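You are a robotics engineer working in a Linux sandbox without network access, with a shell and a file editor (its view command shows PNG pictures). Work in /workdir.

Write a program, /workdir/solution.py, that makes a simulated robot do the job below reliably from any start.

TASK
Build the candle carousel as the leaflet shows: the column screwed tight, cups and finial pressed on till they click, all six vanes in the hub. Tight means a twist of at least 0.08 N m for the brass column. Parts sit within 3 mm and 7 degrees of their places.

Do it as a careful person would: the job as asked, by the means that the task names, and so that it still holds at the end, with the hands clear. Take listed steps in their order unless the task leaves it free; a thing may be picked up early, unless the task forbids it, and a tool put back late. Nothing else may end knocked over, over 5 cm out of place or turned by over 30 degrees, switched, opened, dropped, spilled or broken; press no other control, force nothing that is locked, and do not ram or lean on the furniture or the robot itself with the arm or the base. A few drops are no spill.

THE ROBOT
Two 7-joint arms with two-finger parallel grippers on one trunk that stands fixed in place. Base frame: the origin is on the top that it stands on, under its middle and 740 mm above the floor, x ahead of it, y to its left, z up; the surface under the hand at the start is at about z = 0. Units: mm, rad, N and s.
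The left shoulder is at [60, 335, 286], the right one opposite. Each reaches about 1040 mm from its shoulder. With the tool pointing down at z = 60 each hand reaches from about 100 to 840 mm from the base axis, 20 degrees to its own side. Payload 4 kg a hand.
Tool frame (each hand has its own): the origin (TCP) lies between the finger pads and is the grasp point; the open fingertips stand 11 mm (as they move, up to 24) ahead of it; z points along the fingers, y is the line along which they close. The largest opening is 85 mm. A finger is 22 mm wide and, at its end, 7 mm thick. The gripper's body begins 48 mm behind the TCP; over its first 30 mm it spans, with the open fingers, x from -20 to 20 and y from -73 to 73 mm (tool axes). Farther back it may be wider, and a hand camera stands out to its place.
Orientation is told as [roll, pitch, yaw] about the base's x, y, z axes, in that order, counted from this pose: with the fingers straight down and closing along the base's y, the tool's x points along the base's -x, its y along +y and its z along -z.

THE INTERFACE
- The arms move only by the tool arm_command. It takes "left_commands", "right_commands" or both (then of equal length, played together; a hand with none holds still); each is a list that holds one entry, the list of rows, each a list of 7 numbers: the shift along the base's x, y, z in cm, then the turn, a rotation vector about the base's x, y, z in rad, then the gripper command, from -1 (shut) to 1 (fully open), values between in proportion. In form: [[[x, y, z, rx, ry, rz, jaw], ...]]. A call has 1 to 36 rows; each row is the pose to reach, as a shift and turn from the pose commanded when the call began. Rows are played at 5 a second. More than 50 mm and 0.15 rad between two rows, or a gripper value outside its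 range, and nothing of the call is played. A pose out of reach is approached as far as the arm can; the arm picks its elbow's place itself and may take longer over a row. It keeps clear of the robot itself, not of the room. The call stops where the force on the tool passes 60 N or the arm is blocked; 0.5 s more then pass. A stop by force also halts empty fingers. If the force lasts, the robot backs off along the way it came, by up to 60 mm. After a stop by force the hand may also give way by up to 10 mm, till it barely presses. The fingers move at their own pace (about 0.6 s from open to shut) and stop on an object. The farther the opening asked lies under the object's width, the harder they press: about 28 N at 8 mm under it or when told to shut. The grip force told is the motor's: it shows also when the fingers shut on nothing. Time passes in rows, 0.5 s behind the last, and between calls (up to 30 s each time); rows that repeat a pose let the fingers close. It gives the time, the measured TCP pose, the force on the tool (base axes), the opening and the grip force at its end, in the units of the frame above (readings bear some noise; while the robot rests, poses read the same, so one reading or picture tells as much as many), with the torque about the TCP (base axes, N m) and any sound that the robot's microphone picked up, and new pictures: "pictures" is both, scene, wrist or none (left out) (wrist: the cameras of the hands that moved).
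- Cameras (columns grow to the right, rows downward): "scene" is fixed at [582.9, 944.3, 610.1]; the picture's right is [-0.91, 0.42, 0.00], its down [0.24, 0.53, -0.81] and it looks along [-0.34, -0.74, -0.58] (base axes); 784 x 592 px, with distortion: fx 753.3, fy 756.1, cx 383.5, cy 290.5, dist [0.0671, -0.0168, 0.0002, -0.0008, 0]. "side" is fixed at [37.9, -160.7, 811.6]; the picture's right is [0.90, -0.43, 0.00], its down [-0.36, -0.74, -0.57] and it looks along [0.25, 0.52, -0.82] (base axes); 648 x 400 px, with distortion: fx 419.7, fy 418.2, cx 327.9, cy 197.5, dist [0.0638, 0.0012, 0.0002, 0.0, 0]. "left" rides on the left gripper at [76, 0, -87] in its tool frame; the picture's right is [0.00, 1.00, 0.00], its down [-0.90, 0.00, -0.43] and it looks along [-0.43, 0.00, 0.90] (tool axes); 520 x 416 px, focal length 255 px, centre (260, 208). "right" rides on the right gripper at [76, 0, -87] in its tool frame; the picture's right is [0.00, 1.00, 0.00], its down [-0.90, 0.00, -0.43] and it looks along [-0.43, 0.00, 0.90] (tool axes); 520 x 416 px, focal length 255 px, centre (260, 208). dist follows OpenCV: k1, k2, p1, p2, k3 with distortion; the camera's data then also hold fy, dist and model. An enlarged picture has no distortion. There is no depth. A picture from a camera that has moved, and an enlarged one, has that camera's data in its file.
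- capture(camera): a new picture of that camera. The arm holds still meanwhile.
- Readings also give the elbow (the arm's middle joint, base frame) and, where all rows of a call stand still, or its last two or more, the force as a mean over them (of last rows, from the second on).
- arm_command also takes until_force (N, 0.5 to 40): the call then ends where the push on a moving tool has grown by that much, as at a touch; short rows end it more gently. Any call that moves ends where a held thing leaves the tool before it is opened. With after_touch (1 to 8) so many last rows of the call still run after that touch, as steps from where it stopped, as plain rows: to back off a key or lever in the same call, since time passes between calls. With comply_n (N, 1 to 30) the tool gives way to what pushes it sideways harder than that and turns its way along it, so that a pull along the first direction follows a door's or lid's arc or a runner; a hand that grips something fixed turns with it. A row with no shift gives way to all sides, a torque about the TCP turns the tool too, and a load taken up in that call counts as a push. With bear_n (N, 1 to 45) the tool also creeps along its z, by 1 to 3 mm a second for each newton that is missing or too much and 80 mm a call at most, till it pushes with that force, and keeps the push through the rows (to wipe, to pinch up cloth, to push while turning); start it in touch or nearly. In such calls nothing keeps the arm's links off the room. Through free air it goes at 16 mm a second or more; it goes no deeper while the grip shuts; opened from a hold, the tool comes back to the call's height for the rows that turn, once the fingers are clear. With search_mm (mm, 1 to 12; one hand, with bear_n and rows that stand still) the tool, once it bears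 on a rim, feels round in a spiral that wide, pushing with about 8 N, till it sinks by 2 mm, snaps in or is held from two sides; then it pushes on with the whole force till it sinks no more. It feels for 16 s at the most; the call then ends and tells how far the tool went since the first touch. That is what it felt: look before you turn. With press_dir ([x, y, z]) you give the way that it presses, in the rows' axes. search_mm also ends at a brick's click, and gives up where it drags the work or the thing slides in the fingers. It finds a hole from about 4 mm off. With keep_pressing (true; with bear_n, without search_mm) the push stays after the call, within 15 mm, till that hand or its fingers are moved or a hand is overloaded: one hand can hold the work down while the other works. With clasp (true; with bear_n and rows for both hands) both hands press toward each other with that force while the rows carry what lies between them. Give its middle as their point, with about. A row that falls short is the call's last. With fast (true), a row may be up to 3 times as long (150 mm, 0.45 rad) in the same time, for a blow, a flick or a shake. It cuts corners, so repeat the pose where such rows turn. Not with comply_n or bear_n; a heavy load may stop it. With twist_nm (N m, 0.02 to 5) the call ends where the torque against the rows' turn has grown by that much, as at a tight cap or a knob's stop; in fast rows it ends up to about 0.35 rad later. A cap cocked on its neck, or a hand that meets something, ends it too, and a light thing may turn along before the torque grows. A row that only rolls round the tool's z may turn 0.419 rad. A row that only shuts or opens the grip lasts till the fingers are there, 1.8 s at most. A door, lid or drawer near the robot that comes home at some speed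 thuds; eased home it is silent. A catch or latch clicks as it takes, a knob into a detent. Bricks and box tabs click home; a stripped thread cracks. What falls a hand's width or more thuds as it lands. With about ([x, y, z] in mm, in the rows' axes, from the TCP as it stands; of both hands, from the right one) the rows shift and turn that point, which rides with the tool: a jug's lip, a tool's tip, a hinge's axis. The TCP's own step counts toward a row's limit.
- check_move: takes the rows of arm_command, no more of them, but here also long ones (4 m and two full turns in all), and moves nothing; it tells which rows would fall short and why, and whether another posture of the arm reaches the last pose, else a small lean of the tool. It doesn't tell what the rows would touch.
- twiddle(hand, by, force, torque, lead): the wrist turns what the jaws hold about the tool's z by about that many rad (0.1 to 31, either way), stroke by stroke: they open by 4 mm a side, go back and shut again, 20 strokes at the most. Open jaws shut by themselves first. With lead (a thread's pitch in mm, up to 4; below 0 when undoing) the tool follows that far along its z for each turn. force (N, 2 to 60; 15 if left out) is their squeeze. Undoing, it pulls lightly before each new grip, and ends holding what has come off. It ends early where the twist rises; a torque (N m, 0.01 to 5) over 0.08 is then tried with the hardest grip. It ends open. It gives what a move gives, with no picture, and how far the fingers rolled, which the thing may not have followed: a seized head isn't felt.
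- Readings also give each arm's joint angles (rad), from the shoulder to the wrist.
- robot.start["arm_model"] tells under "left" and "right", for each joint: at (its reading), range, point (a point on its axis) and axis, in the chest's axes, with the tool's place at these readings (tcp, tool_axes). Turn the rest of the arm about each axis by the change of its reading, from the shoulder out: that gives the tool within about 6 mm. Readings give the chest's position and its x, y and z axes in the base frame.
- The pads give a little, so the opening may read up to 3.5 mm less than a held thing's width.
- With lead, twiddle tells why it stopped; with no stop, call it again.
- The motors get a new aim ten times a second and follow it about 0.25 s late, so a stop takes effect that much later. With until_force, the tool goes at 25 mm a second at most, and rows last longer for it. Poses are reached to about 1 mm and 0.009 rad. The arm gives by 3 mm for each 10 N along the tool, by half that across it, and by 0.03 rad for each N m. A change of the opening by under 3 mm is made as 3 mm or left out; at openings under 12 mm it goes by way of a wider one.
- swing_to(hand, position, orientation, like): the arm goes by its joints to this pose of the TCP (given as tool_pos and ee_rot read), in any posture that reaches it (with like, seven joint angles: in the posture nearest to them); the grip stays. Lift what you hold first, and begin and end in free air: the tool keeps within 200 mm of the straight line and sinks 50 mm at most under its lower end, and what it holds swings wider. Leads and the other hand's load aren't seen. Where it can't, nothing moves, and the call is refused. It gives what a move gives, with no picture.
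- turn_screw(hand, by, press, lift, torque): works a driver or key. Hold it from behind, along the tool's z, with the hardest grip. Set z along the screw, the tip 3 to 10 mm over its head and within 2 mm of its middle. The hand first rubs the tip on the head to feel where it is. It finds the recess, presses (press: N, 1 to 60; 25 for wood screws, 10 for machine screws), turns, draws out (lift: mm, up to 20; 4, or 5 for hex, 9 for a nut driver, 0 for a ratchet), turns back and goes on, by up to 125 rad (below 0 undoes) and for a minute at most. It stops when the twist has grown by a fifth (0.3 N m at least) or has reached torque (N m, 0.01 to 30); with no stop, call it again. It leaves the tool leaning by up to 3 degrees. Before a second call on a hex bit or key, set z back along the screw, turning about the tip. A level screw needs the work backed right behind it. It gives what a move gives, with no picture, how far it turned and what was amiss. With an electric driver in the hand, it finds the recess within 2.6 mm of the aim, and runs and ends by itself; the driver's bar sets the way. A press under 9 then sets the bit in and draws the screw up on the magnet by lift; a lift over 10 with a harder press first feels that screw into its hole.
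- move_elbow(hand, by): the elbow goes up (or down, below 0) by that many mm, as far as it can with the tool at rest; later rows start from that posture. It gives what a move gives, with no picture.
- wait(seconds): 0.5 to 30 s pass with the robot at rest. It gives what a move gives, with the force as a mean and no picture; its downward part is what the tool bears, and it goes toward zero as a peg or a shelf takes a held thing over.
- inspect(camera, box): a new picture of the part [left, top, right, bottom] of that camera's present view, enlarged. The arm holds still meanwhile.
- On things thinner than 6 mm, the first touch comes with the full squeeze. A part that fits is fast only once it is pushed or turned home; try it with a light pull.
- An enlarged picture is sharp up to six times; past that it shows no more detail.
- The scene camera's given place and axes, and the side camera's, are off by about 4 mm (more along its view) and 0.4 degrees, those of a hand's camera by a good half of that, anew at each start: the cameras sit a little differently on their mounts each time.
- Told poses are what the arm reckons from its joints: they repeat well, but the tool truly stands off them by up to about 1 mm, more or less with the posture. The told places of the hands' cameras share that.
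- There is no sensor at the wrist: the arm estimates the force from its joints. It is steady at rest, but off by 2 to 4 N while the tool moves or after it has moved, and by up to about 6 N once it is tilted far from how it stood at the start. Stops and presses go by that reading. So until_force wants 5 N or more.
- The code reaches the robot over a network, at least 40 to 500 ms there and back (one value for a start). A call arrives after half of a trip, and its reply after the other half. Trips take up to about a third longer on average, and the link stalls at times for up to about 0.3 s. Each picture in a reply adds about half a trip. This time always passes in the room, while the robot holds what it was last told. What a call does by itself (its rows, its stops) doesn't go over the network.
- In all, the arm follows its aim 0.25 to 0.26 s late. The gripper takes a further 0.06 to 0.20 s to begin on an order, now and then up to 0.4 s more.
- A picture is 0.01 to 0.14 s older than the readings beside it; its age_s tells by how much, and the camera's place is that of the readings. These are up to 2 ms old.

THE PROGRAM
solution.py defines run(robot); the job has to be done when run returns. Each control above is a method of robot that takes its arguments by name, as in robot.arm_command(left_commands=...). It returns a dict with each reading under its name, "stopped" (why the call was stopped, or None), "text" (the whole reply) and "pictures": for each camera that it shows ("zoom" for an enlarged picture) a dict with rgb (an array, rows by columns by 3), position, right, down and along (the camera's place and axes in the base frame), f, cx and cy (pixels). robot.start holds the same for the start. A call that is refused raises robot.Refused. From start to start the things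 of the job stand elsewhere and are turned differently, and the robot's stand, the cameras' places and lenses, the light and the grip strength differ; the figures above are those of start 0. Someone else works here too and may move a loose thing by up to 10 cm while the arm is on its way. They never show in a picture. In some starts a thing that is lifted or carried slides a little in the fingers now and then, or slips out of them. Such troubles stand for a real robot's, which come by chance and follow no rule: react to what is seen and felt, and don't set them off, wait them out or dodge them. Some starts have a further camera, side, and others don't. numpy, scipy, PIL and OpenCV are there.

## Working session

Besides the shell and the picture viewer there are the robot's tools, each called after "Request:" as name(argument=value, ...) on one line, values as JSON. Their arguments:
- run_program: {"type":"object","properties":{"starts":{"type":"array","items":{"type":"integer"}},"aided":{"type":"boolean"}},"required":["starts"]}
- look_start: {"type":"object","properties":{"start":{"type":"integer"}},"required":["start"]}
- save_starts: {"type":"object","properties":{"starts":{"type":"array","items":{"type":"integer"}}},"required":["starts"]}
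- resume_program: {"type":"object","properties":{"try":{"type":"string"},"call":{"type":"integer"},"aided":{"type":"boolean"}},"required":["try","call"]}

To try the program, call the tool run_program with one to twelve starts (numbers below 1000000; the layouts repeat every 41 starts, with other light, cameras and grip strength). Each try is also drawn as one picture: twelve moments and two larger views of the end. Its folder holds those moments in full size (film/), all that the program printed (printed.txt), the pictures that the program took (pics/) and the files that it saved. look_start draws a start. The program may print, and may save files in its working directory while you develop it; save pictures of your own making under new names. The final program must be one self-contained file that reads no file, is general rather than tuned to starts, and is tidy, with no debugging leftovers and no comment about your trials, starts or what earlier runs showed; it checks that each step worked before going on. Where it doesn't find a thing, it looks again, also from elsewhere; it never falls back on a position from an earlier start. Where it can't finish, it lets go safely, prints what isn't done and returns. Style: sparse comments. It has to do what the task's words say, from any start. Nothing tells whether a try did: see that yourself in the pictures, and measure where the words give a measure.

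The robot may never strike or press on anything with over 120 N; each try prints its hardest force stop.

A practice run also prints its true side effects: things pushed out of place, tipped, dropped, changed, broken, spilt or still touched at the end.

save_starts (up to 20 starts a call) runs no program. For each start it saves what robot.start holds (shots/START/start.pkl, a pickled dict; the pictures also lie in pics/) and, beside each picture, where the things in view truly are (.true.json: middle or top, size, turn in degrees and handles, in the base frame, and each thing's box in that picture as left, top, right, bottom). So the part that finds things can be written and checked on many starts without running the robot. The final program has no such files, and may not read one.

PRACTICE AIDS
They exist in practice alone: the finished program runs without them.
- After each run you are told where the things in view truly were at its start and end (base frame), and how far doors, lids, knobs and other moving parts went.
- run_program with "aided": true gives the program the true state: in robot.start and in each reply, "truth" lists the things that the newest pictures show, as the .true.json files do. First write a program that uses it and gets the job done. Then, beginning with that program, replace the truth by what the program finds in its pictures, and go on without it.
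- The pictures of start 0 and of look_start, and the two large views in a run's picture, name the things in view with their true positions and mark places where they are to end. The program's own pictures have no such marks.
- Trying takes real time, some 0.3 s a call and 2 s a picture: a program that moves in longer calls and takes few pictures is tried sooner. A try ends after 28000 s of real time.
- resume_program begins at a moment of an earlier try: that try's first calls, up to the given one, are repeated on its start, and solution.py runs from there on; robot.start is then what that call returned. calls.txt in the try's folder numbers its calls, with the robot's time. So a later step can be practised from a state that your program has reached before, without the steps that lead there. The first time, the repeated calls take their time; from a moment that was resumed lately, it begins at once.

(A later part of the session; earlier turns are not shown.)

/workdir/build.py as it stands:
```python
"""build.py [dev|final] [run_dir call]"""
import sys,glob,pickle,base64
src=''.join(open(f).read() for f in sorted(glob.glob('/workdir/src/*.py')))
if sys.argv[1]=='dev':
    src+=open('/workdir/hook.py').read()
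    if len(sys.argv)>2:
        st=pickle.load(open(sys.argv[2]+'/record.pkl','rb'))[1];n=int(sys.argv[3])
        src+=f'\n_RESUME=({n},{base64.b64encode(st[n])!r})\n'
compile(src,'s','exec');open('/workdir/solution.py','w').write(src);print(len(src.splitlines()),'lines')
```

Request:
run_program(starts=[16,40,213,215,216,217,218,219,222,225,228,231], aided=false)

```text
start 16: the simulator could not run this start; take another

start 40: the program ran to its end; ended at 1019 s after 597 calls; force stops 0; side effects: none; picture: runs/025_start40/film.png
truly, at the start (base frame, mm): carousel base middle [281.0, 231.0, 15.0], turned -118.0 degrees; chime candle middle [587.0, 453.0, 36.0], turned -135.0 degrees; chime candle middle [555.0, 421.0, 36.0], turned -135.0 degrees; chime candle middle [523.0, 389.0, 36.0], turned -135.0 degrees; fan hub middle [215.0, 408.0, 18.0], turned -141.0 degrees; fan vane middle [89.0, 215.0, 24.0], turned -45.0 degrees; fan vane middle [51.0, 176.0, 24.0], turned -45.0 degrees; fan vane middle [12.0, 137.0, 24.0], turned -45.0 degrees; fan vane middle [206.0, 98.0, 24.0], turned -45.0 degrees; fan vane middle [167.0, 59.0, 24.0], turned -45.0 degrees; fan vane middle [128.0, 20.0, 24.0], turned -45.0 degrees; brass column middle [434.0, 356.0, 71.0], turned -151.0 degrees; brass cup middle [328.0, 383.0, 12.0], turned -97.0 degrees; brass cup middle [410.0, 449.0, 12.0], turned -171.0 degrees; brass cup middle [526.0, 516.0, 12.0], turned -149.0 degrees; flame finial middle [276.0, 489.0, 16.0], turned -149.0 degrees
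truly, at the end (base frame, mm): carousel base middle [308.0, 210.0, 15.0], turned -118.0 degrees; chime candle middle [260.0, 181.0, 54.0], turned -143.0 degrees; chime candle middle [306.0, 266.0, 54.0], turned 156.0 degrees; chime candle middle [357.0, 184.0, 54.0], turned -24.0 degrees; fan hub middle [308.0, 210.0, 157.0], turned -144.0 degrees; fan vane middle [359.0, 188.0, 162.0], turned -24.0 degrees; fan vane middle [257.0, 233.0, 160.0], turned 156.0 degrees; fan vane middle [353.0, 243.0, 160.0], turned 36.0 degrees; fan vane middle [263.0, 178.0, 163.0], turned -144.0 degrees; fan vane middle [302.0, 266.0, 159.0], turned 96.0 degrees; fan vane middle [313.0, 155.0, 164.0], turned -84.0 degrees; brass column middle [308.0, 210.0, 91.0], turned -173.0 degrees; brass cup middle [357.0, 183.0, 27.0], turned -125.0 degrees; brass cup middle [306.0, 266.0, 27.0], turned -101.0 degrees; brass cup middle [260.0, 181.0, 27.0], turned 53.0 degrees; flame finial middle [308.0, 211.0, 182.0], turned 146.0 degrees
the hub is not where it was
the carousel is built

start 213: the program ran to its end; ended at 1078 s after 600 calls; force stops 0; side effects: none; picture: runs/025_start213/film.png
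truly, at the start (base frame, mm): carousel base middle [304.0, 291.0, 15.0], turned -135.0 degrees; chime candle middle [587.0, 453.0, 36.0], turned -135.0 degrees; chime candle middle [555.0, 421.0, 36.0], turned -135.0 degrees; chime candle middle [523.0, 389.0, 36.0], turned -135.0 degrees; fan hub middle [264.0, 441.0, 18.0], turned -160.0 degrees; fan vane middle [89.0, 215.0, 24.0], turned -45.0 degrees; fan vane middle [51.0, 176.0, 24.0], turned -45.0 degrees; fan vane middle [12.0, 137.0, 24.0], turned -45.0 degrees; fan vane middle [206.0, 98.0, 24.0], turned -45.0 degrees; fan vane middle [167.0, 59.0, 24.0], turned -45.0 degrees; fan vane middle [128.0, 20.0, 24.0], turned -45.0 degrees; brass column middle [465.0, 358.0, 71.0], turned -141.0 degrees; brass cup middle [397.0, 361.0, 12.0], turned -171.0 degrees; brass cup middle [364.0, 416.0, 12.0], turned -149.0 degrees; brass cup middle [429.0, 471.0, 12.0], turned -153.0 degrees; flame finial middle [401.0, 568.0, 16.0], turned -116.0 degrees
truly, at the end (base frame, mm): carousel base middle [323.0, 247.0, 15.0], turned -105.0 degrees; chime candle middle [283.0, 207.0, 54.0], turned -130.0 degrees; chime candle middle [309.0, 301.0, 54.0], turned 170.0 degrees; chime candle middle [377.0, 232.0, 54.0], turned -10.0 degrees; fan hub middle [323.0, 247.0, 157.0], turned 154.0 degrees; fan vane middle [373.0, 223.0, 162.0], turned -26.0 degrees; fan vane middle [273.0, 271.0, 161.0], turned 155.0 degrees; fan vane middle [369.0, 278.0, 160.0], turned 34.0 degrees; fan vane middle [277.0, 216.0, 163.0], turned -145.0 degrees; fan vane middle [319.0, 302.0, 160.0], turned 94.0 degrees; fan vane middle [328.0, 192.0, 163.0], turned -86.0 degrees; brass column middle [323.0, 247.0, 91.0], turned -126.0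 degrees; brass cup middle [377.0, 232.0, 27.0], turned 177.0 degrees; brass cup middle [308.0, 301.0, 27.0], turned -74.0 degrees; brass cup middle [283.0, 207.0, 27.0], turned -69.0 degrees; flame finial middle [323.0, 248.0, 182.0], turned -173.0 degrees
the cup lies askew in the fingers
the cup lies askew in the fingers
the cup lies askew in the fingers
the carousel is built

start 215: the program ran to its end; ended at 861 s after 552 calls; force stops 0; side effects: none; picture: runs/025_start215/film.png
truly, at the start (base frame, mm): carousel base middle [339.0, 269.0, 15.0], turned -145.0 degrees; chime candle middle [587.0, 453.0, 36.0], turned -135.0 degrees; chime candle middle [555.0, 421.0, 36.0], turned -135.0 degrees; chime candle middle [523.0, 389.0, 36.0], turned -135.0 degrees; fan hub middle [309.0, 508.0, 18.0], turned -118.0 degrees; fan vane middle [90.0, 215.0, 24.0], turned -45.0 degrees; fan vane middle [51.0, 176.0, 24.0], turned -45.0 degrees; fan vane middle [12.0, 137.0, 24.0], turned -45.0 degrees; fan vane middle [206.0, 98.0, 24.0], turned -45.0 degrees; fan vane middle [167.0, 59.0, 24.0], turned -45.0 degrees; fan vane middle [128.0, 20.0, 24.0], turned -45.0 degrees; brass column middle [471.0, 347.0, 71.0], turned -154.0 degrees; brass cup middle [264.0, 408.0, 12.0], turned -109.0 degrees; brass cup middle [440.0, 495.0, 12.0], turned -112.0 degrees; brass cup middle [443.0, 568.0, 12.0], turned -151.0 degrees; flame finial middle [400.0, 393.0, 16.0], turned -146.0 degrees
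truly, at the end (base frame, mm): carousel base middle [336.0, 249.0, 15.0], turned -125.0 degrees; chime candle middle [286.0, 225.0, 54.0], turned -148.0 degrees; chime candle middle [341.0, 304.0, 54.0], turned 150.0 degrees; chime candle middle [382.0, 217.0, 54.0], turned -30.0 degrees; fan hub middle [337.0, 249.0, 157.0], turned -150.0 degrees; fan vane middle [385.0, 221.0, 161.0], turned -30.0 degrees; fan vane middle [288.0, 276.0, 162.0], turned 150.0 degrees; fan vane middle [385.0, 276.0, 161.0], turned 30.0 degrees; fan vane middle [289.0, 221.0, 162.0], turned -150.0 degrees; fan vane middle [337.0, 304.0, 162.0], turned 90.0 degrees; fan vane middle [337.0, 193.0, 161.0], turned -90.0 degrees; brass column middle [336.0, 249.0, 91.0], turned -139.0 degrees; brass cup middle [382.0, 217.0, 27.0], turned -155.0 degrees; brass cup middle [341.0, 304.0, 27.0], turned -47.0 degrees; brass cup middle [286.0, 224.0, 27.0], turned 56.0 degrees; flame finial middle [337.0, 248.0, 182.0], turned -176.0 degrees
the carousel is built

start 216: the program ran to its end; ended at 967 s after 601 calls; force stops 0; side effects: none; picture: runs/025_start216/film.png
truly, at the start (base frame, mm): carousel base middle [290.0, 231.0, 15.0], turned -117.0 degrees; chime candle middle [587.0, 453.0, 36.0], turned -135.0 degrees; chime candle middle [555.0, 421.0, 36.0], turned -135.0 degrees; chime candle middle [523.0, 389.0, 36.0], turned -135.0 degrees; fan hub middle [213.0, 410.0, 18.0], turned -151.0 degrees; fan vane middle [89.0, 215.0, 24.0], turned -45.0 degrees; fan vane middle [51.0, 176.0, 24.0], turned -45.0 degrees; fan vane middle [12.0, 137.0, 24.0], turned -45.0 degrees; fan vane middle [206.0, 98.0, 24.0], turned -45.0 degrees; fan vane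 middle [167.0, 59.0, 24.0], turned -45.0 degrees; fan vane middle [128.0, 20.0, 24.0], turned -45.0 degrees; brass column middle [505.0, 322.0, 71.0], turned -174.0 degrees; brass cup middle [388.0, 376.0, 12.0], turned -153.0 degrees; brass cup middle [438.0, 490.0, 12.0], turned -134.0 degrees; brass cup middle [463.0, 559.0, 12.0], turned -142.0 degrees; flame finial middle [346.0, 512.0, 16.0], turned -164.0 degrees
truly, at the end (base frame, mm): carousel base middle [313.0, 215.0, 15.0], turned -117.0 degrees; chime candle middle [266.0, 184.0, 54.0], turned -82.0 degrees; chime candle middle [310.0, 270.0, 54.0], turned 158.0 degrees; chime candle middle [363.0, 190.0, 54.0], turned 37.0 degrees; fan hub middle [313.0, 215.0, 157.0], turned -149.0 degrees; fan vane middle [362.0, 188.0, 160.0], turned -29.0 degrees; fan vane middle [264.0, 241.0, 163.0], turned 151.0 degrees; fan vane middle [360.0, 243.0, 161.0], turned 31.0 degrees; fan vane middle [266.0, 185.0, 161.0], turned -149.0 degrees; fan vane middle [314.0, 159.0, 160.0], turned -89.0 degrees; fan vane middle [312.0, 270.0, 162.0], turned 91.0 degrees; brass column middle [313.0, 215.0, 91.0], turned 162.0 degrees; brass cup middle [363.0, 189.0, 27.0], turned 169.0 degrees; brass cup middle [310.0, 271.0, 27.0], turned -61.0 degrees; brass cup middle [266.0, 184.0, 27.0], turned 51.0 degrees; flame finial middle [313.0, 214.0, 182.0], turned 137.0 degrees
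the vane did not go in
the vane did not go in
the carousel is built

start 217: the program ran to its end; ended at 1260 s after 660 calls; force stops 0; side effects: none; picture: runs/025_start217/film.png
truly, at the start (base frame, mm): carousel base middle [274.0, 268.0, 15.0], turned -132.0 degrees; chime candle middle [587.0, 453.0, 36.0], turned -135.0 degrees; chime candle middle [555.0, 421.0, 36.0], turned -135.0 degrees; chime candle middle [523.0, 389.0, 36.0], turned -135.0 degrees; fan hub middle [191.0, 437.0, 18.0], turned -171.0 degrees; fan vane middle [89.0, 215.0, 24.0], turned -45.0 degrees; fan vane middle [51.0, 176.0, 24.0], turned -45.0 degrees; fan vane middle [12.0, 137.0, 24.0], turned -45.0 degrees; fan vane middle [206.0, 98.0, 24.0], turned -45.0 degrees; fan vane middle [167.0, 59.0, 24.0], turned -45.0 degrees; fan vane middle [128.0, 20.0, 24.0], turned -45.0 degrees; brass column middle [442.0, 210.0, 71.0], turned -102.0 degrees; brass cup middle [408.0, 342.0, 12.0], turned -113.0 degrees; brass cup middle [339.0, 390.0, 12.0], turned -133.0 degrees; brass cup middle [520.0, 492.0, 12.0], turned -135.0 degrees; flame finial middle [290.0, 490.0, 16.0], turned -107.0 degrees
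truly, at the end (base frame, mm): carousel base middle [315.0, 230.0, 15.0], turned -112.0 degrees; chime candle middle [270.0, 196.0, 54.0], turned -137.0 degrees; chime candle middle [307.0, 285.0, 54.0], turned 163.0 degrees; chime candle middle [367.0, 209.0, 54.0], turned -17.0 degrees; fan hub middle [315.0, 230.0, 157.0], turned 149.0 degrees; fan vane middle [363.0, 202.0, 162.0], turned -31.0 degrees; fan vane middle [267.0, 259.0, 161.0], turned 149.0 degrees; fan vane middle [363.0, 258.0, 161.0], turned 29.0 degrees; fan vane middle [266.0, 203.0, 162.0], turned -151.0 degrees; fan vane middle [315.0, 286.0, 160.0], turned 89.0 degrees; fan vane middle [314.0, 175.0, 163.0], turned -91.0 degrees; brass column middle [315.0, 230.0, 91.0], turned -82.0 degrees; brass cup middle [367.0, 209.0, 27.0], turned -134.0 degrees; brass cup middle [307.0, 286.0, 27.0], turned -55.0 degrees; brass cup middle [270.0, 196.0, 27.0], turned 37.0 degrees; flame finial middle [315.0, 231.0, 182.0], turned -168.0 degrees
the cup is not where it was
the cup slipped out of the fingers
the carousel is built

start 218: the program ran to its end; ended at 1208 s after 755 calls; force stops 4, the hardest at 76 N; side effects: none; picture: runs/025_start218/film.png
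truly, at the start (base frame, mm): carousel base middle [258.0, 245.0, 15.0], turned -109.0 degrees; chime candle middle [587.0, 453.0, 36.0], turned -135.0 degrees; chime candle middle [555.0, 421.0, 36.0], turned -135.0 degrees; chime candle middle [523.0, 389.0, 36.0], turned -135.0 degrees; fan hub middle [294.0, 477.0, 18.0], turned -127.0 degrees; fan vane middle [90.0, 215.0, 24.0], turned -45.0 degrees; fan vane middle [51.0, 176.0, 24.0], turned -45.0 degrees; fan vane middle [12.0, 137.0, 24.0], turned -45.0 degrees; fan vane middle [206.0, 98.0, 24.0], turned -45.0 degrees; fan vane middle [167.0, 59.0, 24.0], turned -45.0 degrees; fan vane middle [128.0, 20.0, 24.0], turned -45.0 degrees; brass column middle [392.0, 337.0, 71.0], turned -150.0 degrees; brass cup middle [470.0, 299.0, 12.0], turned -117.0 degrees; brass cup middle [465.0, 417.0, 12.0], turned -164.0 degrees; brass cup middle [491.0, 539.0, 12.0], turned -173.0 degrees; flame finial middle [327.0, 553.0, 16.0], turned -161.0 degrees
truly, at the end (base frame, mm): carousel base middle [397.0, 383.0, 15.0], turned -105.0 degrees; chime candle middle [350.0, 375.0, 38.0], turned 8.0 degrees; chime candle middle [382.0, 437.0, 54.0], turned 111.0 degrees; chime candle middle [451.0, 368.0, 54.0], turned -172.0 degrees; fan hub middle [318.0, 313.0, 18.0], turned -117.0 degrees; fan vane middle [185.0, 207.0, 10.0], turned -60.0 degrees; fan vane middle [373.0, 316.0, 22.0], turned 3.0 degrees; fan vane middle [495.0, 526.0, 10.0], turned -83.0 degrees; fan vane middle [461.0, 491.0, 10.0], turned -80.0 degrees; fan vane middle [167.0, 59.0, 24.0], turned -45.0 degrees; fan vane middle [128.0, 20.0, 24.0], turned -45.0 degrees; brass column middle [397.0, 383.0, 91.0], turned -156.0 degrees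; brass cup middle [451.0, 369.0, 27.0], turned -131.0 degrees; brass cup middle [382.0, 437.0, 27.0], turned -78.0 degrees; brass cup middle [356.0, 350.0, 29.0], turned 69.0 degrees; flame finial middle [318.0, 313.0, 43.0], turned -139.0 degrees
the candle did not go in
the vane slipped out of the fingers
the vane did not go in
the vane did not go in
the hub is not where it was
the right arm was stopped: stopped in row 20 (right hand): the force on the tool passed its limit at 76 N (the readings are from after the stop); the commanded pose is now the measured one
the right arm was stopped: stopped in row 19 (right hand): the force on the tool passed its limit at 60 N (the readings are from after the stop); the commanded pose is now the measured one
the right arm was stopped: stopped in row 21 (right hand): the force on the tool passed its limit at 60 N (the readings are from after the stop); the commanded pose is now the measured one
the right arm was stopped: stopped in row 3 (right hand): the force on the tool passed its limit at 71 N (the readings are from after the stop); the commanded pose is now the measured one
the right hand fell short
the right hand fell short
the hub is not where it was
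the hub is not where it was
the hub is not where it was
the hub is not where it was
the hub is not where it was
the hub is not where it was
the hub is not where it was
the hub is not where it was
not done: 6 x vane not fitted

start 219: the program ran to its end; ended at 898 s after 575 calls; force stops 0; side effects: none; picture: runs/025_start219/film.png
truly, at the start (base frame, mm): carousel base middle [282.0, 257.0, 15.0], turned -105.0 degrees; chime candle middle [587.0, 453.0, 36.0], turned -135.0 degrees; chime candle middle [555.0, 421.0, 36.0], turned -135.0 degrees; chime candle middle [523.0, 389.0, 36.0], turned -135.0 degrees; fan hub middle [215.0, 449.0, 18.0], turned -122.0 degrees; fan vane middle [90.0, 215.0, 24.0], turned -45.0 degrees; fan vane middle [51.0, 176.0, 24.0], turned -45.0 degrees; fan vane middle [12.0, 137.0, 24.0], turned -45.0 degrees; fan vane middle [206.0, 98.0, 24.0], turned -45.0 degrees; fan vane middle [167.0, 59.0, 24.0], turned -45.0 degrees; fan vane middle [128.0, 20.0, 24.0], turned -45.0 degrees; brass column middle [456.0, 300.0, 71.0], turned -132.0 degrees; brass cup middle [442.0, 358.0, 12.0], turned -139.0 degrees; brass cup middle [342.0, 395.0, 12.0], turned -127.0 degrees; brass cup middle [490.0, 517.0, 12.0], turned -133.0 degrees; flame finial middle [395.0, 373.0, 16.0], turned -111.0 degrees
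truly, at the end (base frame, mm): carousel base middle [322.0, 254.0, 15.0], turned -105.0 degrees; chime candle middle [282.0, 215.0, 54.0], turned -71.0 degrees; chime candle middle [308.0, 308.0, 54.0], turned 169.0 degrees; chime candle middle [376.0, 240.0, 54.0], turned 49.0 degrees; fan hub middle [322.0, 254.0, 157.0], turned 161.0 degrees; fan vane middle [333.0, 200.0, 161.0], turned -79.0 degrees; fan vane middle [312.0, 309.0, 161.0], turned 101.0 degrees; fan vane middle [364.0, 291.0, 161.0], turned 41.0 degrees; fan vane middle [280.0, 218.0, 162.0], turned -139.0 degrees; fan vane middle [375.0, 236.0, 161.0], turned -19.0 degrees; fan vane middle [270.0, 273.0, 162.0], turned 161.0 degrees; brass column middle [322.0, 254.0, 91.0], turned -146.0 degrees; brass cup middle [308.0, 309.0, 27.0], turned -44.0 degrees; brass cup middle [376.0, 240.0, 27.0], turned -153.0 degrees; brass cup middle [282.0, 215.0, 27.0], turned 82.0 degrees; flame finial middle [322.0, 254.0, 182.0], turned -131.0 degrees
the carousel is built

start 222: the simulator could not run this start; take another

start 225: the program ran to its end; ended at 962 s after 571 calls; force stops 0; side effects: none; picture: runs/025_start225/film.png
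truly, at the start (base frame, mm): carousel base middle [289.0, 302.0, 15.0], turned -142.0 degrees; chime candle middle [587.0, 453.0, 36.0], turned -135.0 degrees; chime candle middle [555.0, 421.0, 36.0], turned -135.0 degrees; chime candle middle [523.0, 389.0, 36.0], turned -135.0 degrees; fan hub middle [253.0, 507.0, 18.0], turned -143.0 degrees; fan vane middle [89.0, 215.0, 24.0], turned -45.0 degrees; fan vane middle [51.0, 176.0, 24.0], turned -45.0 degrees; fan vane middle [12.0, 137.0, 24.0], turned -45.0 degrees; fan vane middle [206.0, 98.0, 24.0], turned -45.0 degrees; fan vane middle [167.0, 59.0, 24.0], turned -45.0 degrees; fan vane middle [128.0, 20.0, 24.0], turned -45.0 degrees; brass column middle [460.0, 344.0, 71.0], turned -165.0 degrees; brass cup middle [437.0, 398.0, 12.0], turned -125.0 degrees; brass cup middle [349.0, 414.0, 12.0], turned -139.0 degrees; brass cup middle [505.0, 461.0, 12.0], turned -161.0 degrees; flame finial middle [416.0, 576.0, 16.0], turned -162.0 degrees
truly, at the end (base frame, mm): carousel base middle [328.0, 247.0, 15.0], turned -112.0 degrees; chime candle middle [284.0, 212.0, 54.0], turned -137.0 degrees; chime candle middle [320.0, 302.0, 54.0], turned 163.0 degrees; chime candle middle [379.0, 226.0, 54.0], turned -17.0 degrees; fan hub middle [328.0, 247.0, 157.0], turned 155.0 degrees; fan vane middle [333.0, 192.0, 162.0], turned -85.0 degrees; fan vane middle [322.0, 303.0, 160.0], turned 95.0 degrees; fan vane middle [378.0, 224.0, 162.0], turned -25.0 degrees; fan vane middle [277.0, 271.0, 161.0], turned 155.0 degrees; fan vane middle [373.0, 279.0, 161.0], turned 35.0 degrees; fan vane middle [282.0, 215.0, 162.0], turned -145.0 degrees; brass column middle [328.0, 247.0, 91.0], turned -146.0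 degrees; brass cup middle [319.0, 302.0, 27.0], turned -25.0 degrees; brass cup middle [380.0, 226.0, 27.0], turned 179.0 degrees; brass cup middle [284.0, 212.0, 27.0], turned 96.0 degrees; flame finial middle [328.0, 248.0, 182.0], turned 154.0 degrees
the cup is not where it was
the carousel is built

start 228: the program ran to its end; ended at 973 s after 559 calls; force stops 0; side effects: none; picture: runs/025_start228/film.png
truly, at the start (base frame, mm): carousel base middle [273.0, 294.0, 15.0], turned -127.0 degrees; chime candle middle [587.0, 453.0, 36.0], turned -135.0 degrees; chime candle middle [555.0, 421.0, 36.0], turned -135.0 degrees; chime candle middle [523.0, 389.0, 36.0], turned -135.0 degrees; fan hub middle [320.0, 457.0, 18.0], turned -139.0 degrees; fan vane middle [90.0, 215.0, 24.0], turned -45.0 degrees; fan vane middle [51.0, 176.0, 24.0], turned -45.0 degrees; fan vane middle [12.0, 137.0, 24.0], turned -45.0 degrees; fan vane middle [206.0, 98.0, 24.0], turned -45.0 degrees; fan vane middle [167.0, 59.0, 24.0], turned -45.0 degrees; fan vane middle [128.0, 20.0, 24.0], turned -45.0 degrees; brass column middle [443.0, 378.0, 71.0], turned -104.0 degrees; brass cup middle [431.0, 282.0, 12.0], turned -160.0 degrees; brass cup middle [502.0, 435.0, 12.0], turned -136.0 degrees; brass cup middle [470.0, 556.0, 12.0], turned -166.0 degrees; flame finial middle [287.0, 559.0, 16.0], turned -110.0 degrees
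truly, at the end (base frame, mm): carousel base middle [320.0, 249.0, 15.0], turned -106.0 degrees; chime candle middle [280.0, 210.0, 54.0], turned -131.0 degrees; chime candle middle [307.0, 303.0, 54.0], turned 168.0 degrees; chime candle middle [374.0, 234.0, 54.0], turned -11.0 degrees; fan hub middle [320.0, 249.0, 157.0], turned 160.0 degrees; fan vane middle [330.0, 194.0, 161.0], turned -80.0 degrees; fan vane middle [310.0, 303.0, 162.0], turned 100.0 degrees; fan vane middle [372.0, 230.0, 162.0], turned -20.0 degrees; fan vane middle [268.0, 267.0, 161.0], turned 160.0 degrees; fan vane middle [278.0, 213.0, 161.0], turned -140.0 degrees; fan vane middle [363.0, 284.0, 162.0], turned 40.0 degrees; brass column middle [320.0, 249.0, 91.0], turned -94.0 degrees; brass cup middle [374.0, 234.0, 27.0], turned -166.0 degrees; brass cup middle [307.0, 303.0, 27.0], turned -3.0 degrees; brass cup middle [280.0, 210.0, 27.0], turned 28.0 degrees; flame finial middle [320.0, 249.0, 182.0], turned -170.0 degrees
the vane did not go in
the carousel is built

start 231: the program ran to its end; ended at 1469 s after 841 calls; force stops 0; side effects: none; picture: runs/025_start231/film.png
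truly, at the start (base frame, mm): carousel base middle [254.0, 274.0, 15.0], turned -137.0 degrees; chime candle middle [587.0, 453.0, 36.0], turned -135.0 degrees; chime candle middle [555.0, 421.0, 36.0], turned -135.0 degrees; chime candle middle [523.0, 389.0, 36.0], turned -135.0 degrees; fan hub middle [301.0, 505.0, 18.0], turned -140.0 degrees; fan vane middle [89.0, 215.0, 24.0], turned -45.0 degrees; fan vane middle [51.0, 176.0, 24.0], turned -45.0 degrees; fan vane middle [12.0, 137.0, 24.0], turned -45.0 degrees; fan vane middle [206.0, 98.0, 24.0], turned -45.0 degrees; fan vane middle [167.0, 59.0, 24.0], turned -45.0 degrees; fan vane middle [128.0, 20.0, 24.0], turned -45.0 degrees; brass column middle [455.0, 345.0, 71.0], turned -141.0 degrees; brass cup middle [393.0, 396.0, 12.0], turned -129.0 degrees; brass cup middle [449.0, 406.0, 12.0], turned -142.0 degrees; brass cup middle [457.0, 533.0, 12.0], turned -139.0 degrees; flame finial middle [280.0, 567.0, 16.0], turned -162.0 degrees
truly, at the end (base frame, mm): carousel base middle [320.0, 257.0, 15.0], turned -108.0 degrees; chime candle middle [279.0, 219.0, 54.0], turned -72.0 degrees; chime candle middle [308.0, 311.0, 54.0], turned 167.0 degrees; chime candle middle [374.0, 240.0, 54.0], turned -13.0 degrees; fan hub middle [320.0, 257.0, 157.0], turned 156.0 degrees; fan vane middle [326.0, 202.0, 162.0], turned -84.0 degrees; fan vane middle [315.0, 312.0, 161.0], turned 96.0 degrees; fan vane middle [371.0, 234.0, 161.0], turned -24.0 degrees; fan vane middle [270.0, 279.0, 161.0], turned 156.0 degrees; fan vane middle [365.0, 290.0, 161.0], turned 36.0 degrees; fan vane middle [275.0, 224.0, 162.0], turned -144.0 degrees; brass column middle [320.0, 257.0, 91.0], turned -126.0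 degrees; brass cup middle [374.0, 240.0, 27.0], turned -145.0 degrees; brass cup middle [308.0, 312.0, 27.0], turned -60.0 degrees; brass cup middle [279.0, 219.0, 27.0], turned 66.0 degrees; flame finial middle [321.0, 257.0, 182.0], turned 141.0 degrees
the finial slipped out of the fingers
the finial slipped out of the fingers
the vane slipped out of the fingers
the carousel is built
```

View /workdir/runs/025_start218/film.png

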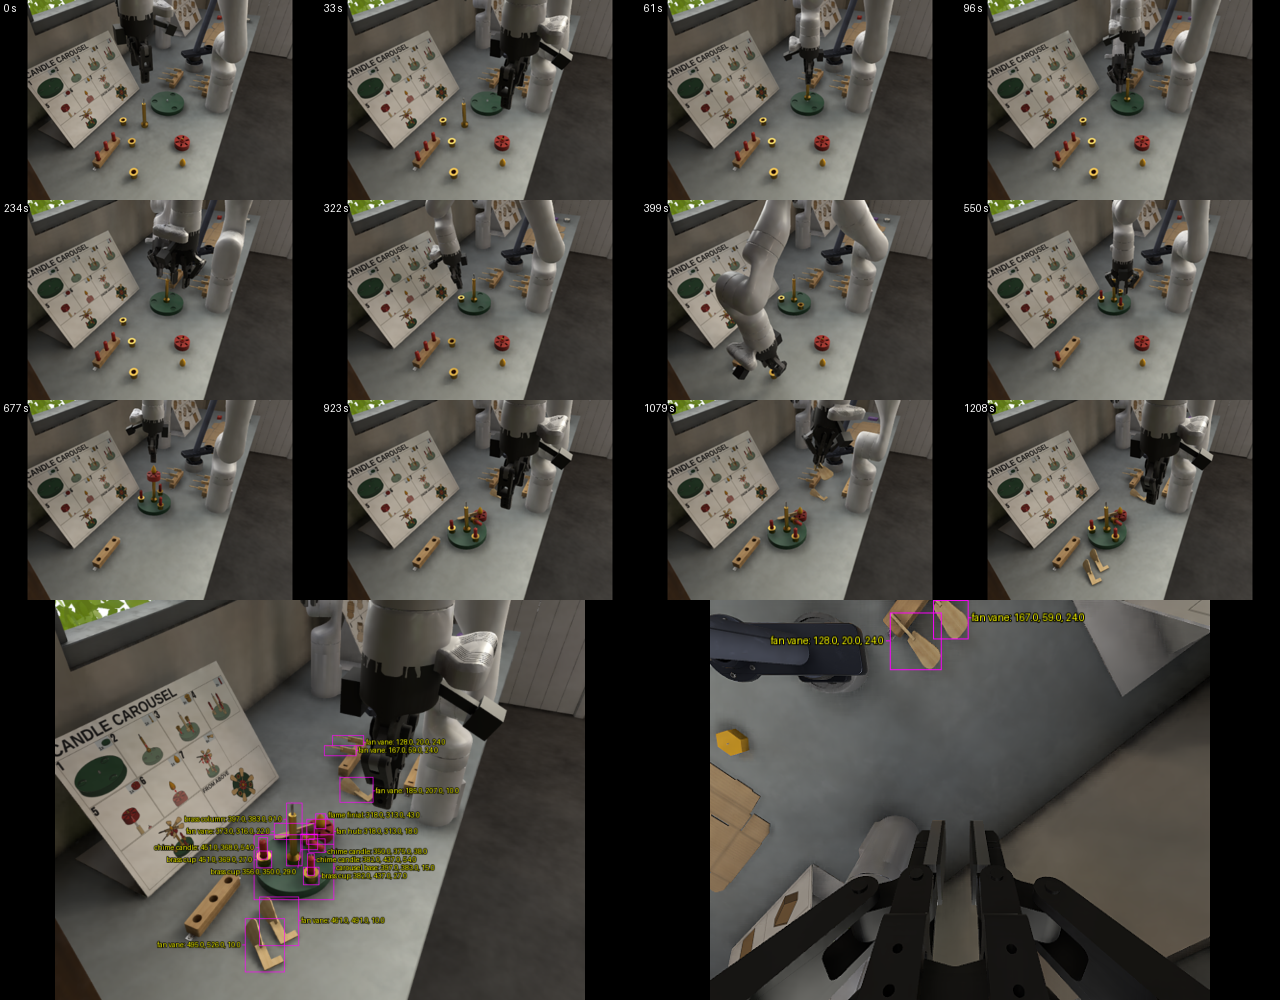

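```bash
cd /workdir; ls runs/025_start218 runs/025_start218/film; ls runs/025_start218/pics | wc -l; sed -n 1,5p runs/025_start218/calls.txt | cut -c1-300; cat hook.py
```

```text
runs/025_start218:
calls.txt
film
film.png
pics
printed.txt
solution.py

runs/025_start218/film:
00_0s.png
01_33s.png
02_61s.png
03_96s.png
04_234s.png
05_322s.png
06_399s.png
07_550s.png
08_677s.png
09_923s.png
10_1079s.png
11_1208s.png
272
1 1.1 s arm_command
2 2.2 s arm_command
3 5.7 s arm_command
4 8.0 s arm_command
5 8.2 s check_move


# ================================================================ dev hook (not in the final file)
import pickle as _pickle, time as _time, traceback as _tb, os as _os, base64 as _b64, zlib as _zlib, io as _io
np.set_printoptions(precision=1, suppress=True, linewidth=200)
_BAD, _MOST = [], 5
_NAMES = {BASE: 'base', COLUMN: 'column', CUP: 'cup', CANDLE: 'candle', HUB: 'hub', FINIAL: 'finial', VANE: 'vane'}
_MID = {CANDLE: (0, 0, 31), VANE: (36.5, 0, 17.4)}


class _Rec:
    def __init__(s, robot):
        s.r, s.Refused, s.start, s.n, s.log, s.truth, s.clock, s.last = robot, robot.Refused, robot.start, 0, [], [], 0, None
        s.log.append(('start', {}, s.strip(robot.start)))

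    def strip(s, reply):
        return {**reply, 'pictures': {k: {**v, 'rgb': None} for k, v in (reply.get('pictures') or {}).items()}}

    def __getattr__(s, name):
        def call(**kw):
            s.n += 1
            try:
                reply = getattr(s.r, name)(**kw)
            except s.Refused as e:
                s.log.append((name, kw, str(e))); _say('REFUSED', name, e); raise
            s.log.append((name, kw, s.strip(reply)))
            s.clock = reply.get('clock', s.clock)
            if reply.get('pictures'):
                s.truth = reply.get('truth') or []
            if reply.get('heard'): _say('heard', reply['heard'])
            if reply.get('stopped'): _say('stopped', name, reply['stopped'][:90])
            if name in ('swing_to', 'move_elbow'): _say('  ' + name, kw['hand'], reply[kw['hand'] + '_elbow'])
            if name == 'twiddle': _say('twiddle', reply.get('fingers rolled'), reply.get('strokes'))
            if name == 'check_move' and 'every row' not in reply['text']: _say('check_move', reply['text'][:150].replace('\n', ' '))
            return reply
        return call


def _say(*a):
    line = ' '.join(map(str, (f'[{_R.n} {_R.clock:.0f}s]', *a))); _LOG.append(line)
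    if type(_R.r).__name__ == 'Replay': print(line)


def _err(thing):
    c = [t for t in _R.truth if _NAMES[thing.shape] in t['name']]
    if not c: return 'no truth'
    m = apply(thing.pose, _MID.get(thing.shape, thing.shape.middle))
    t = min(c, key=lambda t: norm(m - t['centre']))
    return f"at {m} err {m - t['centre']} tilt {tilt(thing.pose) / DEG:.1f}/{t.get('tilt')} yaw {bearing(thing.pose[:3, 0]) / DEG:.0f}/{t['yaw']}"


def _patch(cls, name):
    def deco(f):
        old = getattr(cls, name); setattr(cls, name, lambda *a, **k: f(old, *a, **k))
    return deco


_measure, _agree = measure, [0]


def measure(*a, **k):
    out = _measure(*a, **k); _agree[0] = out[1]; _agree.append((a, k, out)); del _agree[1:-3]
    return out


@_patch(Bench, 'confirm')
def _(old, s, picture, thing, *a, **k):
    ok = old(s, picture, thing, *a, **k)
    _say('  confirm' if ok else '  reject', thing.shape.name, f'{_agree[0]:.2f}', _err(thing))
    return ok


@_patch(Job, 'measure_load')
def _(old, s, arm, picture):
    before = arm.load.pose.copy(); old(s, arm, picture)
    _say('  load', arm.load.shape.name, f'{_agree[0]:.2f}', 'moved', (arm.load.pose - before)[:3, 3], _err(arm.held()[0]), 'op', arm.opening)


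@_patch(Handler, 'pick')
def _(old, s, arm, part, rel, grip, *a):
    lean, yaw = lean_and_yaw(part.pose @ rel)
    _say('PICK', arm.side, part.shape.name, part.pose[:3, 3], f'tilt {tilt(part.pose) / DEG:.0f} lean {norm(lean) / DEG:.0f} yaw {yaw / DEG:.0f}')
    old(s, arm, part, rel, grip, *a)
    if a: _say('  got', arm.opening)


@_patch(Handler, 'set_down')
def _(old, s, arm, tool, *a):
    t = arm.held(tool)[0]
    _say('PUT', t.shape.name, t.middle, f'tilt {tilt(t.pose) / DEG:.0f} drop {t.bottom():.1f} lean {slant(tool) / DEG:.0f}')
    return old(s, arm, tool, *a)


_free_fit, _FITS = free_fit, []


def free_fit(pair, shape, middle, known):
    t, q = _free_fit(pair, shape, middle, known)
    _say('  STRAY', shape.name, f'{q:.2f}', f'bottom {t.bottom():.1f} up', t.pose[2, :3], _err(t))
    _FITS.append((_R.n, [(p.rgb.astype(np.uint8), p.eye, p.axes, p.focal, p.centre, p.cover) for p in pair], shape, middle, known, _R.truth))
    return t, q


@_patch(Job, 'insert')
def _(old, s, arm, host, seat):
    name = arm.load.shape.name
    if _DROPS.get(name) and _RND.random() < _DROPS[name][0]:
        _DROPS[name].pop(0)
        way = [p for c in [s.route(arm, s.lookout(arm, host, seat), arm.opening)] for a, b in zip([arm.pose] + c, c) for p in arm.way(a, b, 25)]
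        k = _RND.integers(1, min(9, len(way)) + 1); rows = arm.rows(way[:36]); k = min(k, len(rows))
        rows = rows[:k + 2] + [rows[:k + 2][-1]] * 2; rows = [r[:6] + [min(1, (arm.opening + 10) / 42.5 - 1) if i >= k - 1 else -1] for i, r in enumerate(rows)][:36]
        _say('DROP', name, 'at', way[k - 1][:3, 3])
        r = _R.arm_command(**{arm.side + '_commands': [rows]}); r['stopped'] = 'left the tool'; arm.asked = arm.opening + 10
        arm.note(r)
    old(s, arm, host, seat)


@_patch(Job, 'verify')
def _(old, s, *a):
    old(s, *a); _BAD.clear()


@_patch(Handler, 'seize')
def _(old, s, arm, part, width):
    o = s.other(arm)
    if o.load: _say('  MEET', f'{_agree[0]:.2f}', arm.pose[:3, 3], f'slants {slant(o.pose) / DEG:.0f} {slant(arm.pose) / DEG:.0f}', 'shifted', part.middle - o.held()[0].middle, _err(part))
    old(s, arm, part, width)


@_patch(Arm, 'feel')
def _(old, s, goal, *a):
    out = old(s, goal, *a)
    if a[1:]: _say('  feel off', s.pose[:3, 3] - goal[:3, 3])
    return out


class _P(_pickle.Pickler):
    def persistent_id(s, o):
        if isinstance(o, _Rec): return 'robot'
        if isinstance(o, Shape):
            for k, v in globals().items():
                if v is o: return k
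            return ('shape', o.name, o.colour, [p.tolist() for p in o.pieces])
        if isinstance(o, type) and o.__name__ in ('Thing', 'Arm', 'Job'): return o.__name__


class _U(_pickle.Unpickler):
    def persistent_load(s, k):
        if k == 'robot': return _R
        return Shape(k[1], k[2] if k[3:] else None, [np.array(p) for p in k[-1]]) if isinstance(k, tuple) else globals()[k]


@_patch(Job, 'advance')
def _(old, s):
    for arm in s.arms: arm.lens = {**arm.lens, 'rgb': np.zeros((416, 520, 3), np.uint8)}
    f = _io.BytesIO(); _P(f).dump(s); _STATES[_R.n] = _zlib.compress(f.getvalue())
    _say('-- advance', f'cpu {_time.process_time():.0f}')
    try:
        return old(s)
    except (Mishap, _R.Refused) as e:
        _say('MISHAP', e); _BAD.extend([1] * ('slipped' not in str(e)))
        if len(_BAD) >= _MOST:
            sh = next(sh for sh in LEAFLET if s.free_seats(sh) or s.slack(sh))
            if sh not in (CUP, CANDLE, FINIAL): raise SystemError('enough')
            _say('SKIP', sh.name); _BAD.clear(); LEAFLET.pop(sh); s.target = None
            COUNTS[sh] -= s.missing(sh)
        raise


for _name in ('tighten', 'press', 'shift_base', 'relay', 'put_aside', 'look_over', 'rescue', 'hand_over', 'shove'):
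    @_patch(Job, _name)
    def _(old, s, *a, _name=_name, **k):
        _say(_name.upper(), *[getattr(getattr(x, 'shape', x), 'name', '') for x in a]); return old(s, *a, **k)


@_patch(Bench, 'view')
def _(old, s, arm, goal):
    _say('  view', arm.side, goal[:3, 3]); return old(s, arm, goal)


@_patch(Bench, 'park')
def _(old, s, arm, afresh=False):
    if afresh: _say('NO ROUTE', arm.side, arm.pose[:3, 3])
    return old(s, arm, afresh)


_STATES, _RESUME, _LOG, _DROPS, _RND, _SCENARIO = {}, None, [], {}, np.random.default_rng(), None


def run(robot):
    global _R
    _R = _Rec(robot)
    try:
        if _RESUME:
            _R.n = _RESUME[0]
            job = _U(_io.BytesIO(_zlib.decompress(_b64.b64decode(_RESUME[1])))).load()
        else:
            job = Job(_R)
        (_SCENARIO or Job.build)(job)
    except Exception:
        print(_tb.format_exc()[-500:] if len(_BAD) < _MOST else 'enough')
    finally:
        _say('END')
        if type(robot).__name__ != 'Replay': 
            _P(open('fits.pkl', 'wb')).dump(_FITS); _pickle.dump((_R.log, _STATES), open('record.pkl', 'wb')); open('log.txt', 'w').write('\n'.join(_LOG) + '\n')
```

```bash
cd /workdir; awk '$2>670 && $2<960' runs/025_start218/calls.txt | awk '{printf "%s:%s:%s ", $1,$2,$4} END{print ""}' | sed 's/arm_command/a/g; s/check_move/c/g' | fold -w 220; ls runs/025_start218/pics | tail -n 170 | grep png | tr '\n' ' '; cat mont.py
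```

```text
385:671.5:a 386:672.6:a 387:674.1:a 388:674.4:inspect 389:674.8:c 390:676.2:a 391:677.3:a 392:678.4:a 393:679.5:a 394:680.6:a 395:681.7:a 396:683.7:a 397:684.8:a 398:685.1:c 399:690.6:a 400:690.9:c 401:691.2:c 402:691.5:
c 403:692.6:a 404:695.8:a 405:697.1:move_elbow 406:697.3:inspect 407:698.7:a 408:702.2:a 409:703.3:a 410:704.4:a 411:705.5:a 412:706.6:a 413:707.9:a 414:709.3:a 415:710.0:c 416:712.8:a 417:713.1:c 418:713.4:c 419:714.5:a
 420:716.0:a 421:718.1:a 422:718.3:capture 423:718.9:c 424:719.1:c 425:719.3:inspect 426:719.7:c 427:721.3:a 428:721.5:capture 429:721.8:inspect 430:722.2:c 431:724.9:a 432:725.1:inspect 433:736.5:c 434:736.7:c 435:737.0
:c 436:738.8:a 437:741.1:a 438:741.3:inspect 439:742.6:a 440:743.8:a 441:744.9:a 442:746.0:a 443:748.5:a 444:749.6:a 445:750.7:a 446:752.2:a 447:752.7:c 448:757.4:a 449:757.6:inspect 450:758.0:inspect 451:760.2:a 452:762
.3:a 453:763.4:a 454:764.5:a 455:765.6:a 456:766.7:a 457:768.7:a 458:769.8:a 459:771.4:a 460:771.7:c 461:773.4:a 462:773.6:inspect 463:774.0:inspect 464:776.0:a 465:778.0:a 466:779.2:a 467:780.3:a 468:781.4:a 469:782.5:a
 470:784.5:a 471:785.5:a 472:786.7:a 473:787.8:a 474:791.0:a 475:794.8:a 476:796.1:a 477:797.2:a 478:800.2:a 479:801.3:a 480:802.4:a 481:803.5:a 482:806.7:a 483:809.6:a 484:810.9:a 485:812.0:a 486:813.1:a 487:816.2:a 488
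:817.5:a 489:818.6:a 490:821.4:a 491:822.5:a 492:823.6:a 493:824.7:a 494:827.7:a 495:828.8:a 496:830.3:a 497:830.6:c 498:832.4:a 499:832.6:inspect 500:833.0:inspect 501:833.8:c 502:834.0:c 503:838.7:a 504:839.0:c 505:839
.3:c 506:843.8:a 507:844.0:c 508:844.3:c 509:849.1:a 510:849.4:c 511:849.7:c 512:855.0:a 513:856.2:a 514:856.5:c 515:856.8:c 516:862.5:a 517:863.6:a 518:863.9:c 519:864.2:c 520:869.7:a 521:870.8:a 522:871.1:c 523:871.3:c
 524:876.8:a 525:880.1:a 526:881.8:a 527:883.3:a 528:883.5:c 529:888.4:a 530:888.7:c 531:889.0:c 532:890.5:a 533:892.8:a 534:893.0:capture 535:893.3:inspect 536:894.3:c 537:894.6:c 538:895.7:a 539:895.9:capture 540:896.5
:c 541:896.6:c 542:896.9:inspect 543:897.2:inspect 544:897.5:c 545:899.2:a 546:899.4:capture 547:899.7:inspect 548:900.1:c 549:901.6:a 550:901.9:inspect 551:913.1:c 552:915.6:a 553:915.9:c 554:916.2:c 555:916.5:c 556:917
.6:a 557:920.3:a 558:921.9:move_elbow 559:923.0:a 560:923.2:inspect 561:924.5:a 562:925.7:a 563:926.8:a 564:927.9:a 565:931.4:a 566:932.5:a 567:933.6:a 568:934.7:a 569:935.8:a 570:937.1:a 571:938.4:a 572:938.8:c 573:943.
9:a 574:944.1:inspect 575:944.5:inspect 576:945.4:c 577:950.5:a 578:950.8:c 579:951.0:c 580:953.1:a 581:953.3:capture 582:953.7:inspect 583:954.9:c 584:957.0:a 585:957.4:c 
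340_zoom.png 354_zoom.png 355_zoom.png 366_zoom.png 373_zoom.png 385_zoom.png 386_zoom.png 395_zoom.png 402_zoom.png 416_zoom.png 417_zoom.png 427_zoom.png 446_zoom.png 463_right.png 466_zoom.png 469_right.png 470_zoom.png 473_zoom.png 479_zoom.png 491_zoom.png 492_zoom.png 504_zoom.png 505_zoom.png 542_zoom.png 543_zoom.png 579_left.png 580_zoom.png 584_left.png 587_zoom.png 588_zoom.png 591_left.png 592_zoom.png 595_zoom.png 605_zoom.png 620_zoom.png 621_zoom.png 627_left.png 628_zoom.png 633_zoom.png 634_zoom.png 641_left.png 642_zoom.png 647_zoom.png 648_zoom.png 660_left.png 661_zoom.png 665_left.png 668_zoom.png 669_zoom.png 672_left.png 673_zoom.png 676_zoom.png 683_zoom.png 698_zoom.png 699_zoom.png 703_left.png 706_left.png 709_left.png 710_zoom.png 713_zoom.png 714_zoom.png 719_left.png 722_left.png 725_left.png 726_zoom.png 729_zoom.png 730_zoom.png 743_left.png 744_zoom.png 748_left.png 751_zoom.png 752_zoom.png 755_left.png 756_zoom.png 757_zoom.png 760_zoom.png 769_zoom.png 780_zoom.png 781_zoom.png 785_left.png 788_left.png 791_left.png 792_zoom.png 795_zoom.png 796_zoom.png import sys,cv2,numpy as np
def mont(files,out,cols=3,w=None,labels=None):
    ims=[]
    for i,f in enumerate(files):
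        im=cv2.imread(f) if isinstance(f,str) else np.ascontiguousarray(f[...,::-1])
        if im is None: continue
        if w: im=cv2.resize(im,(w,int(im.shape[0]*w/im.shape[1])),interpolation=cv2.INTER_AREA if w<im.shape[1] else cv2.INTER_CUBIC)
        l=labels[i] if labels else (f[-28:] if isinstance(f,str) else '')
        cv2.putText(im,l,(4,14),0,0.45,(0,255,255),1)
        ims.append(im)
    H=max(i.shape[0] for i in ims);W=max(i.shape[1] for i in ims)
    rows=(len(ims)+cols-1)//cols
    o=np.zeros((rows*H,cols*W,3),np.uint8)
    for k,i in enumerate(ims): o[k//cols*H:k//cols*H+i.shape[0],k%cols*W:k%cols*W+i.shape[1]]=i
    cv2.imwrite(out,o)
if __name__=='__main__':
    mont(sys.argv[4:],sys.argv[1],int(sys.argv[2]),int(sys.argv[3]) or None)
```

```bash
cd /workdir/runs/025_start218/pics; python /workdir/mont.py /workdir/tmp/m1.png 4 390 463_right.png 469_right.png 479_zoom.png 491_zoom.png 492_zoom.png 504_zoom.png 505_zoom.png 542_zoom.png 543_zoom.png 579_left.png 580_zoom.png 584_left.png
```

```text
(no output)
```

View /workdir/tmp/m1.png

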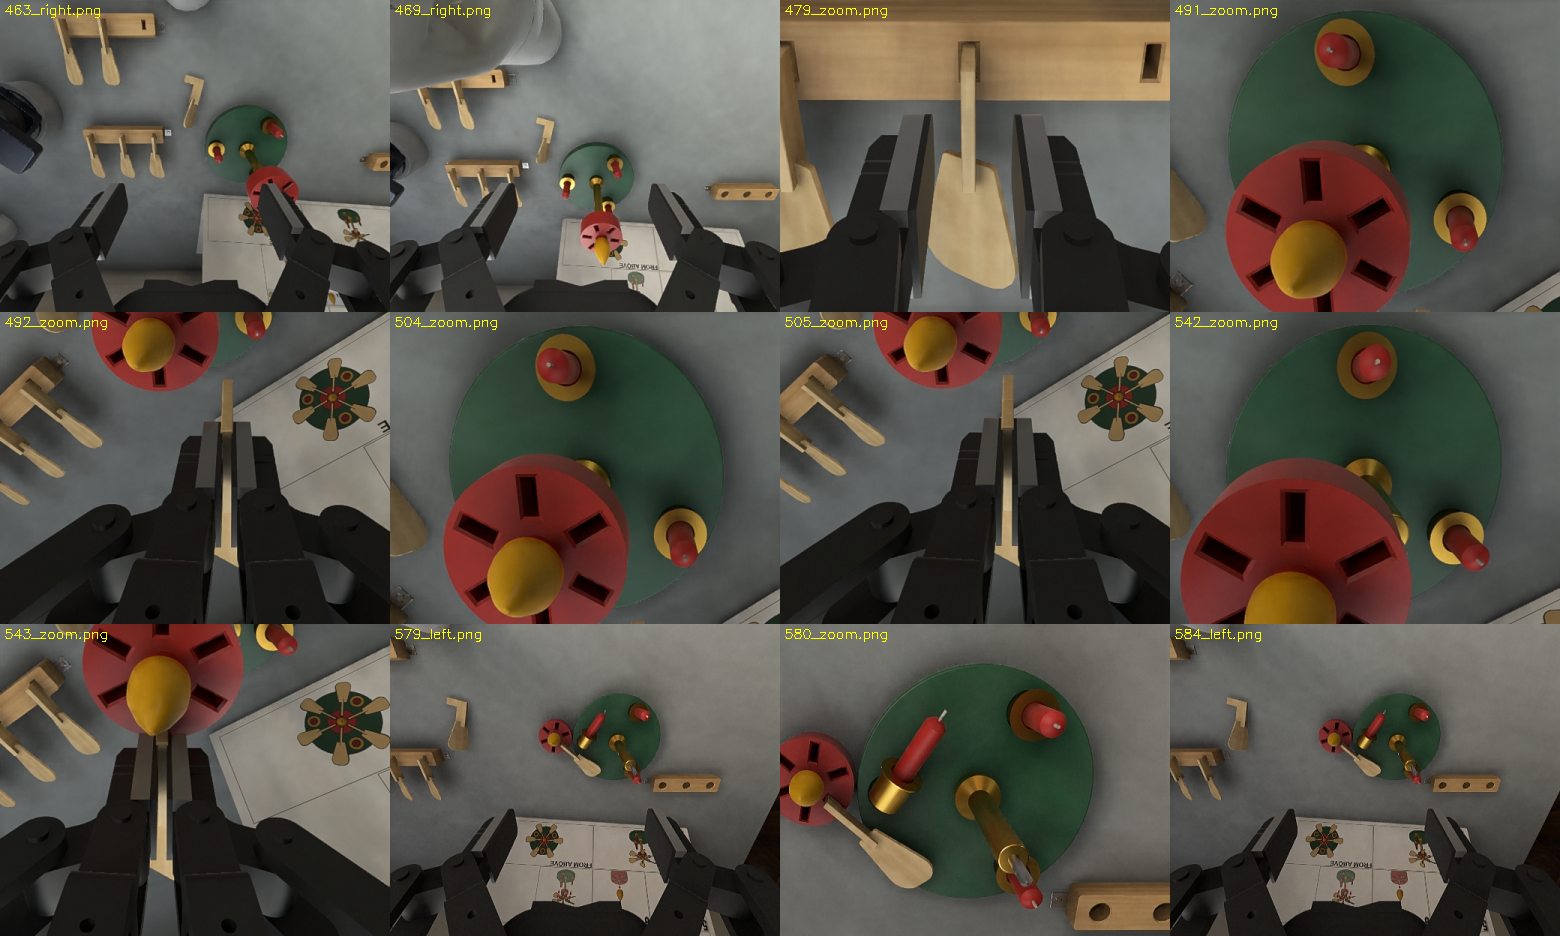

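```bash
cd /workdir; cp solution.py tmp/final025.py; python build.py dev; echo "_MOST=8" >> solution.py
```

```text
2089 lines
```

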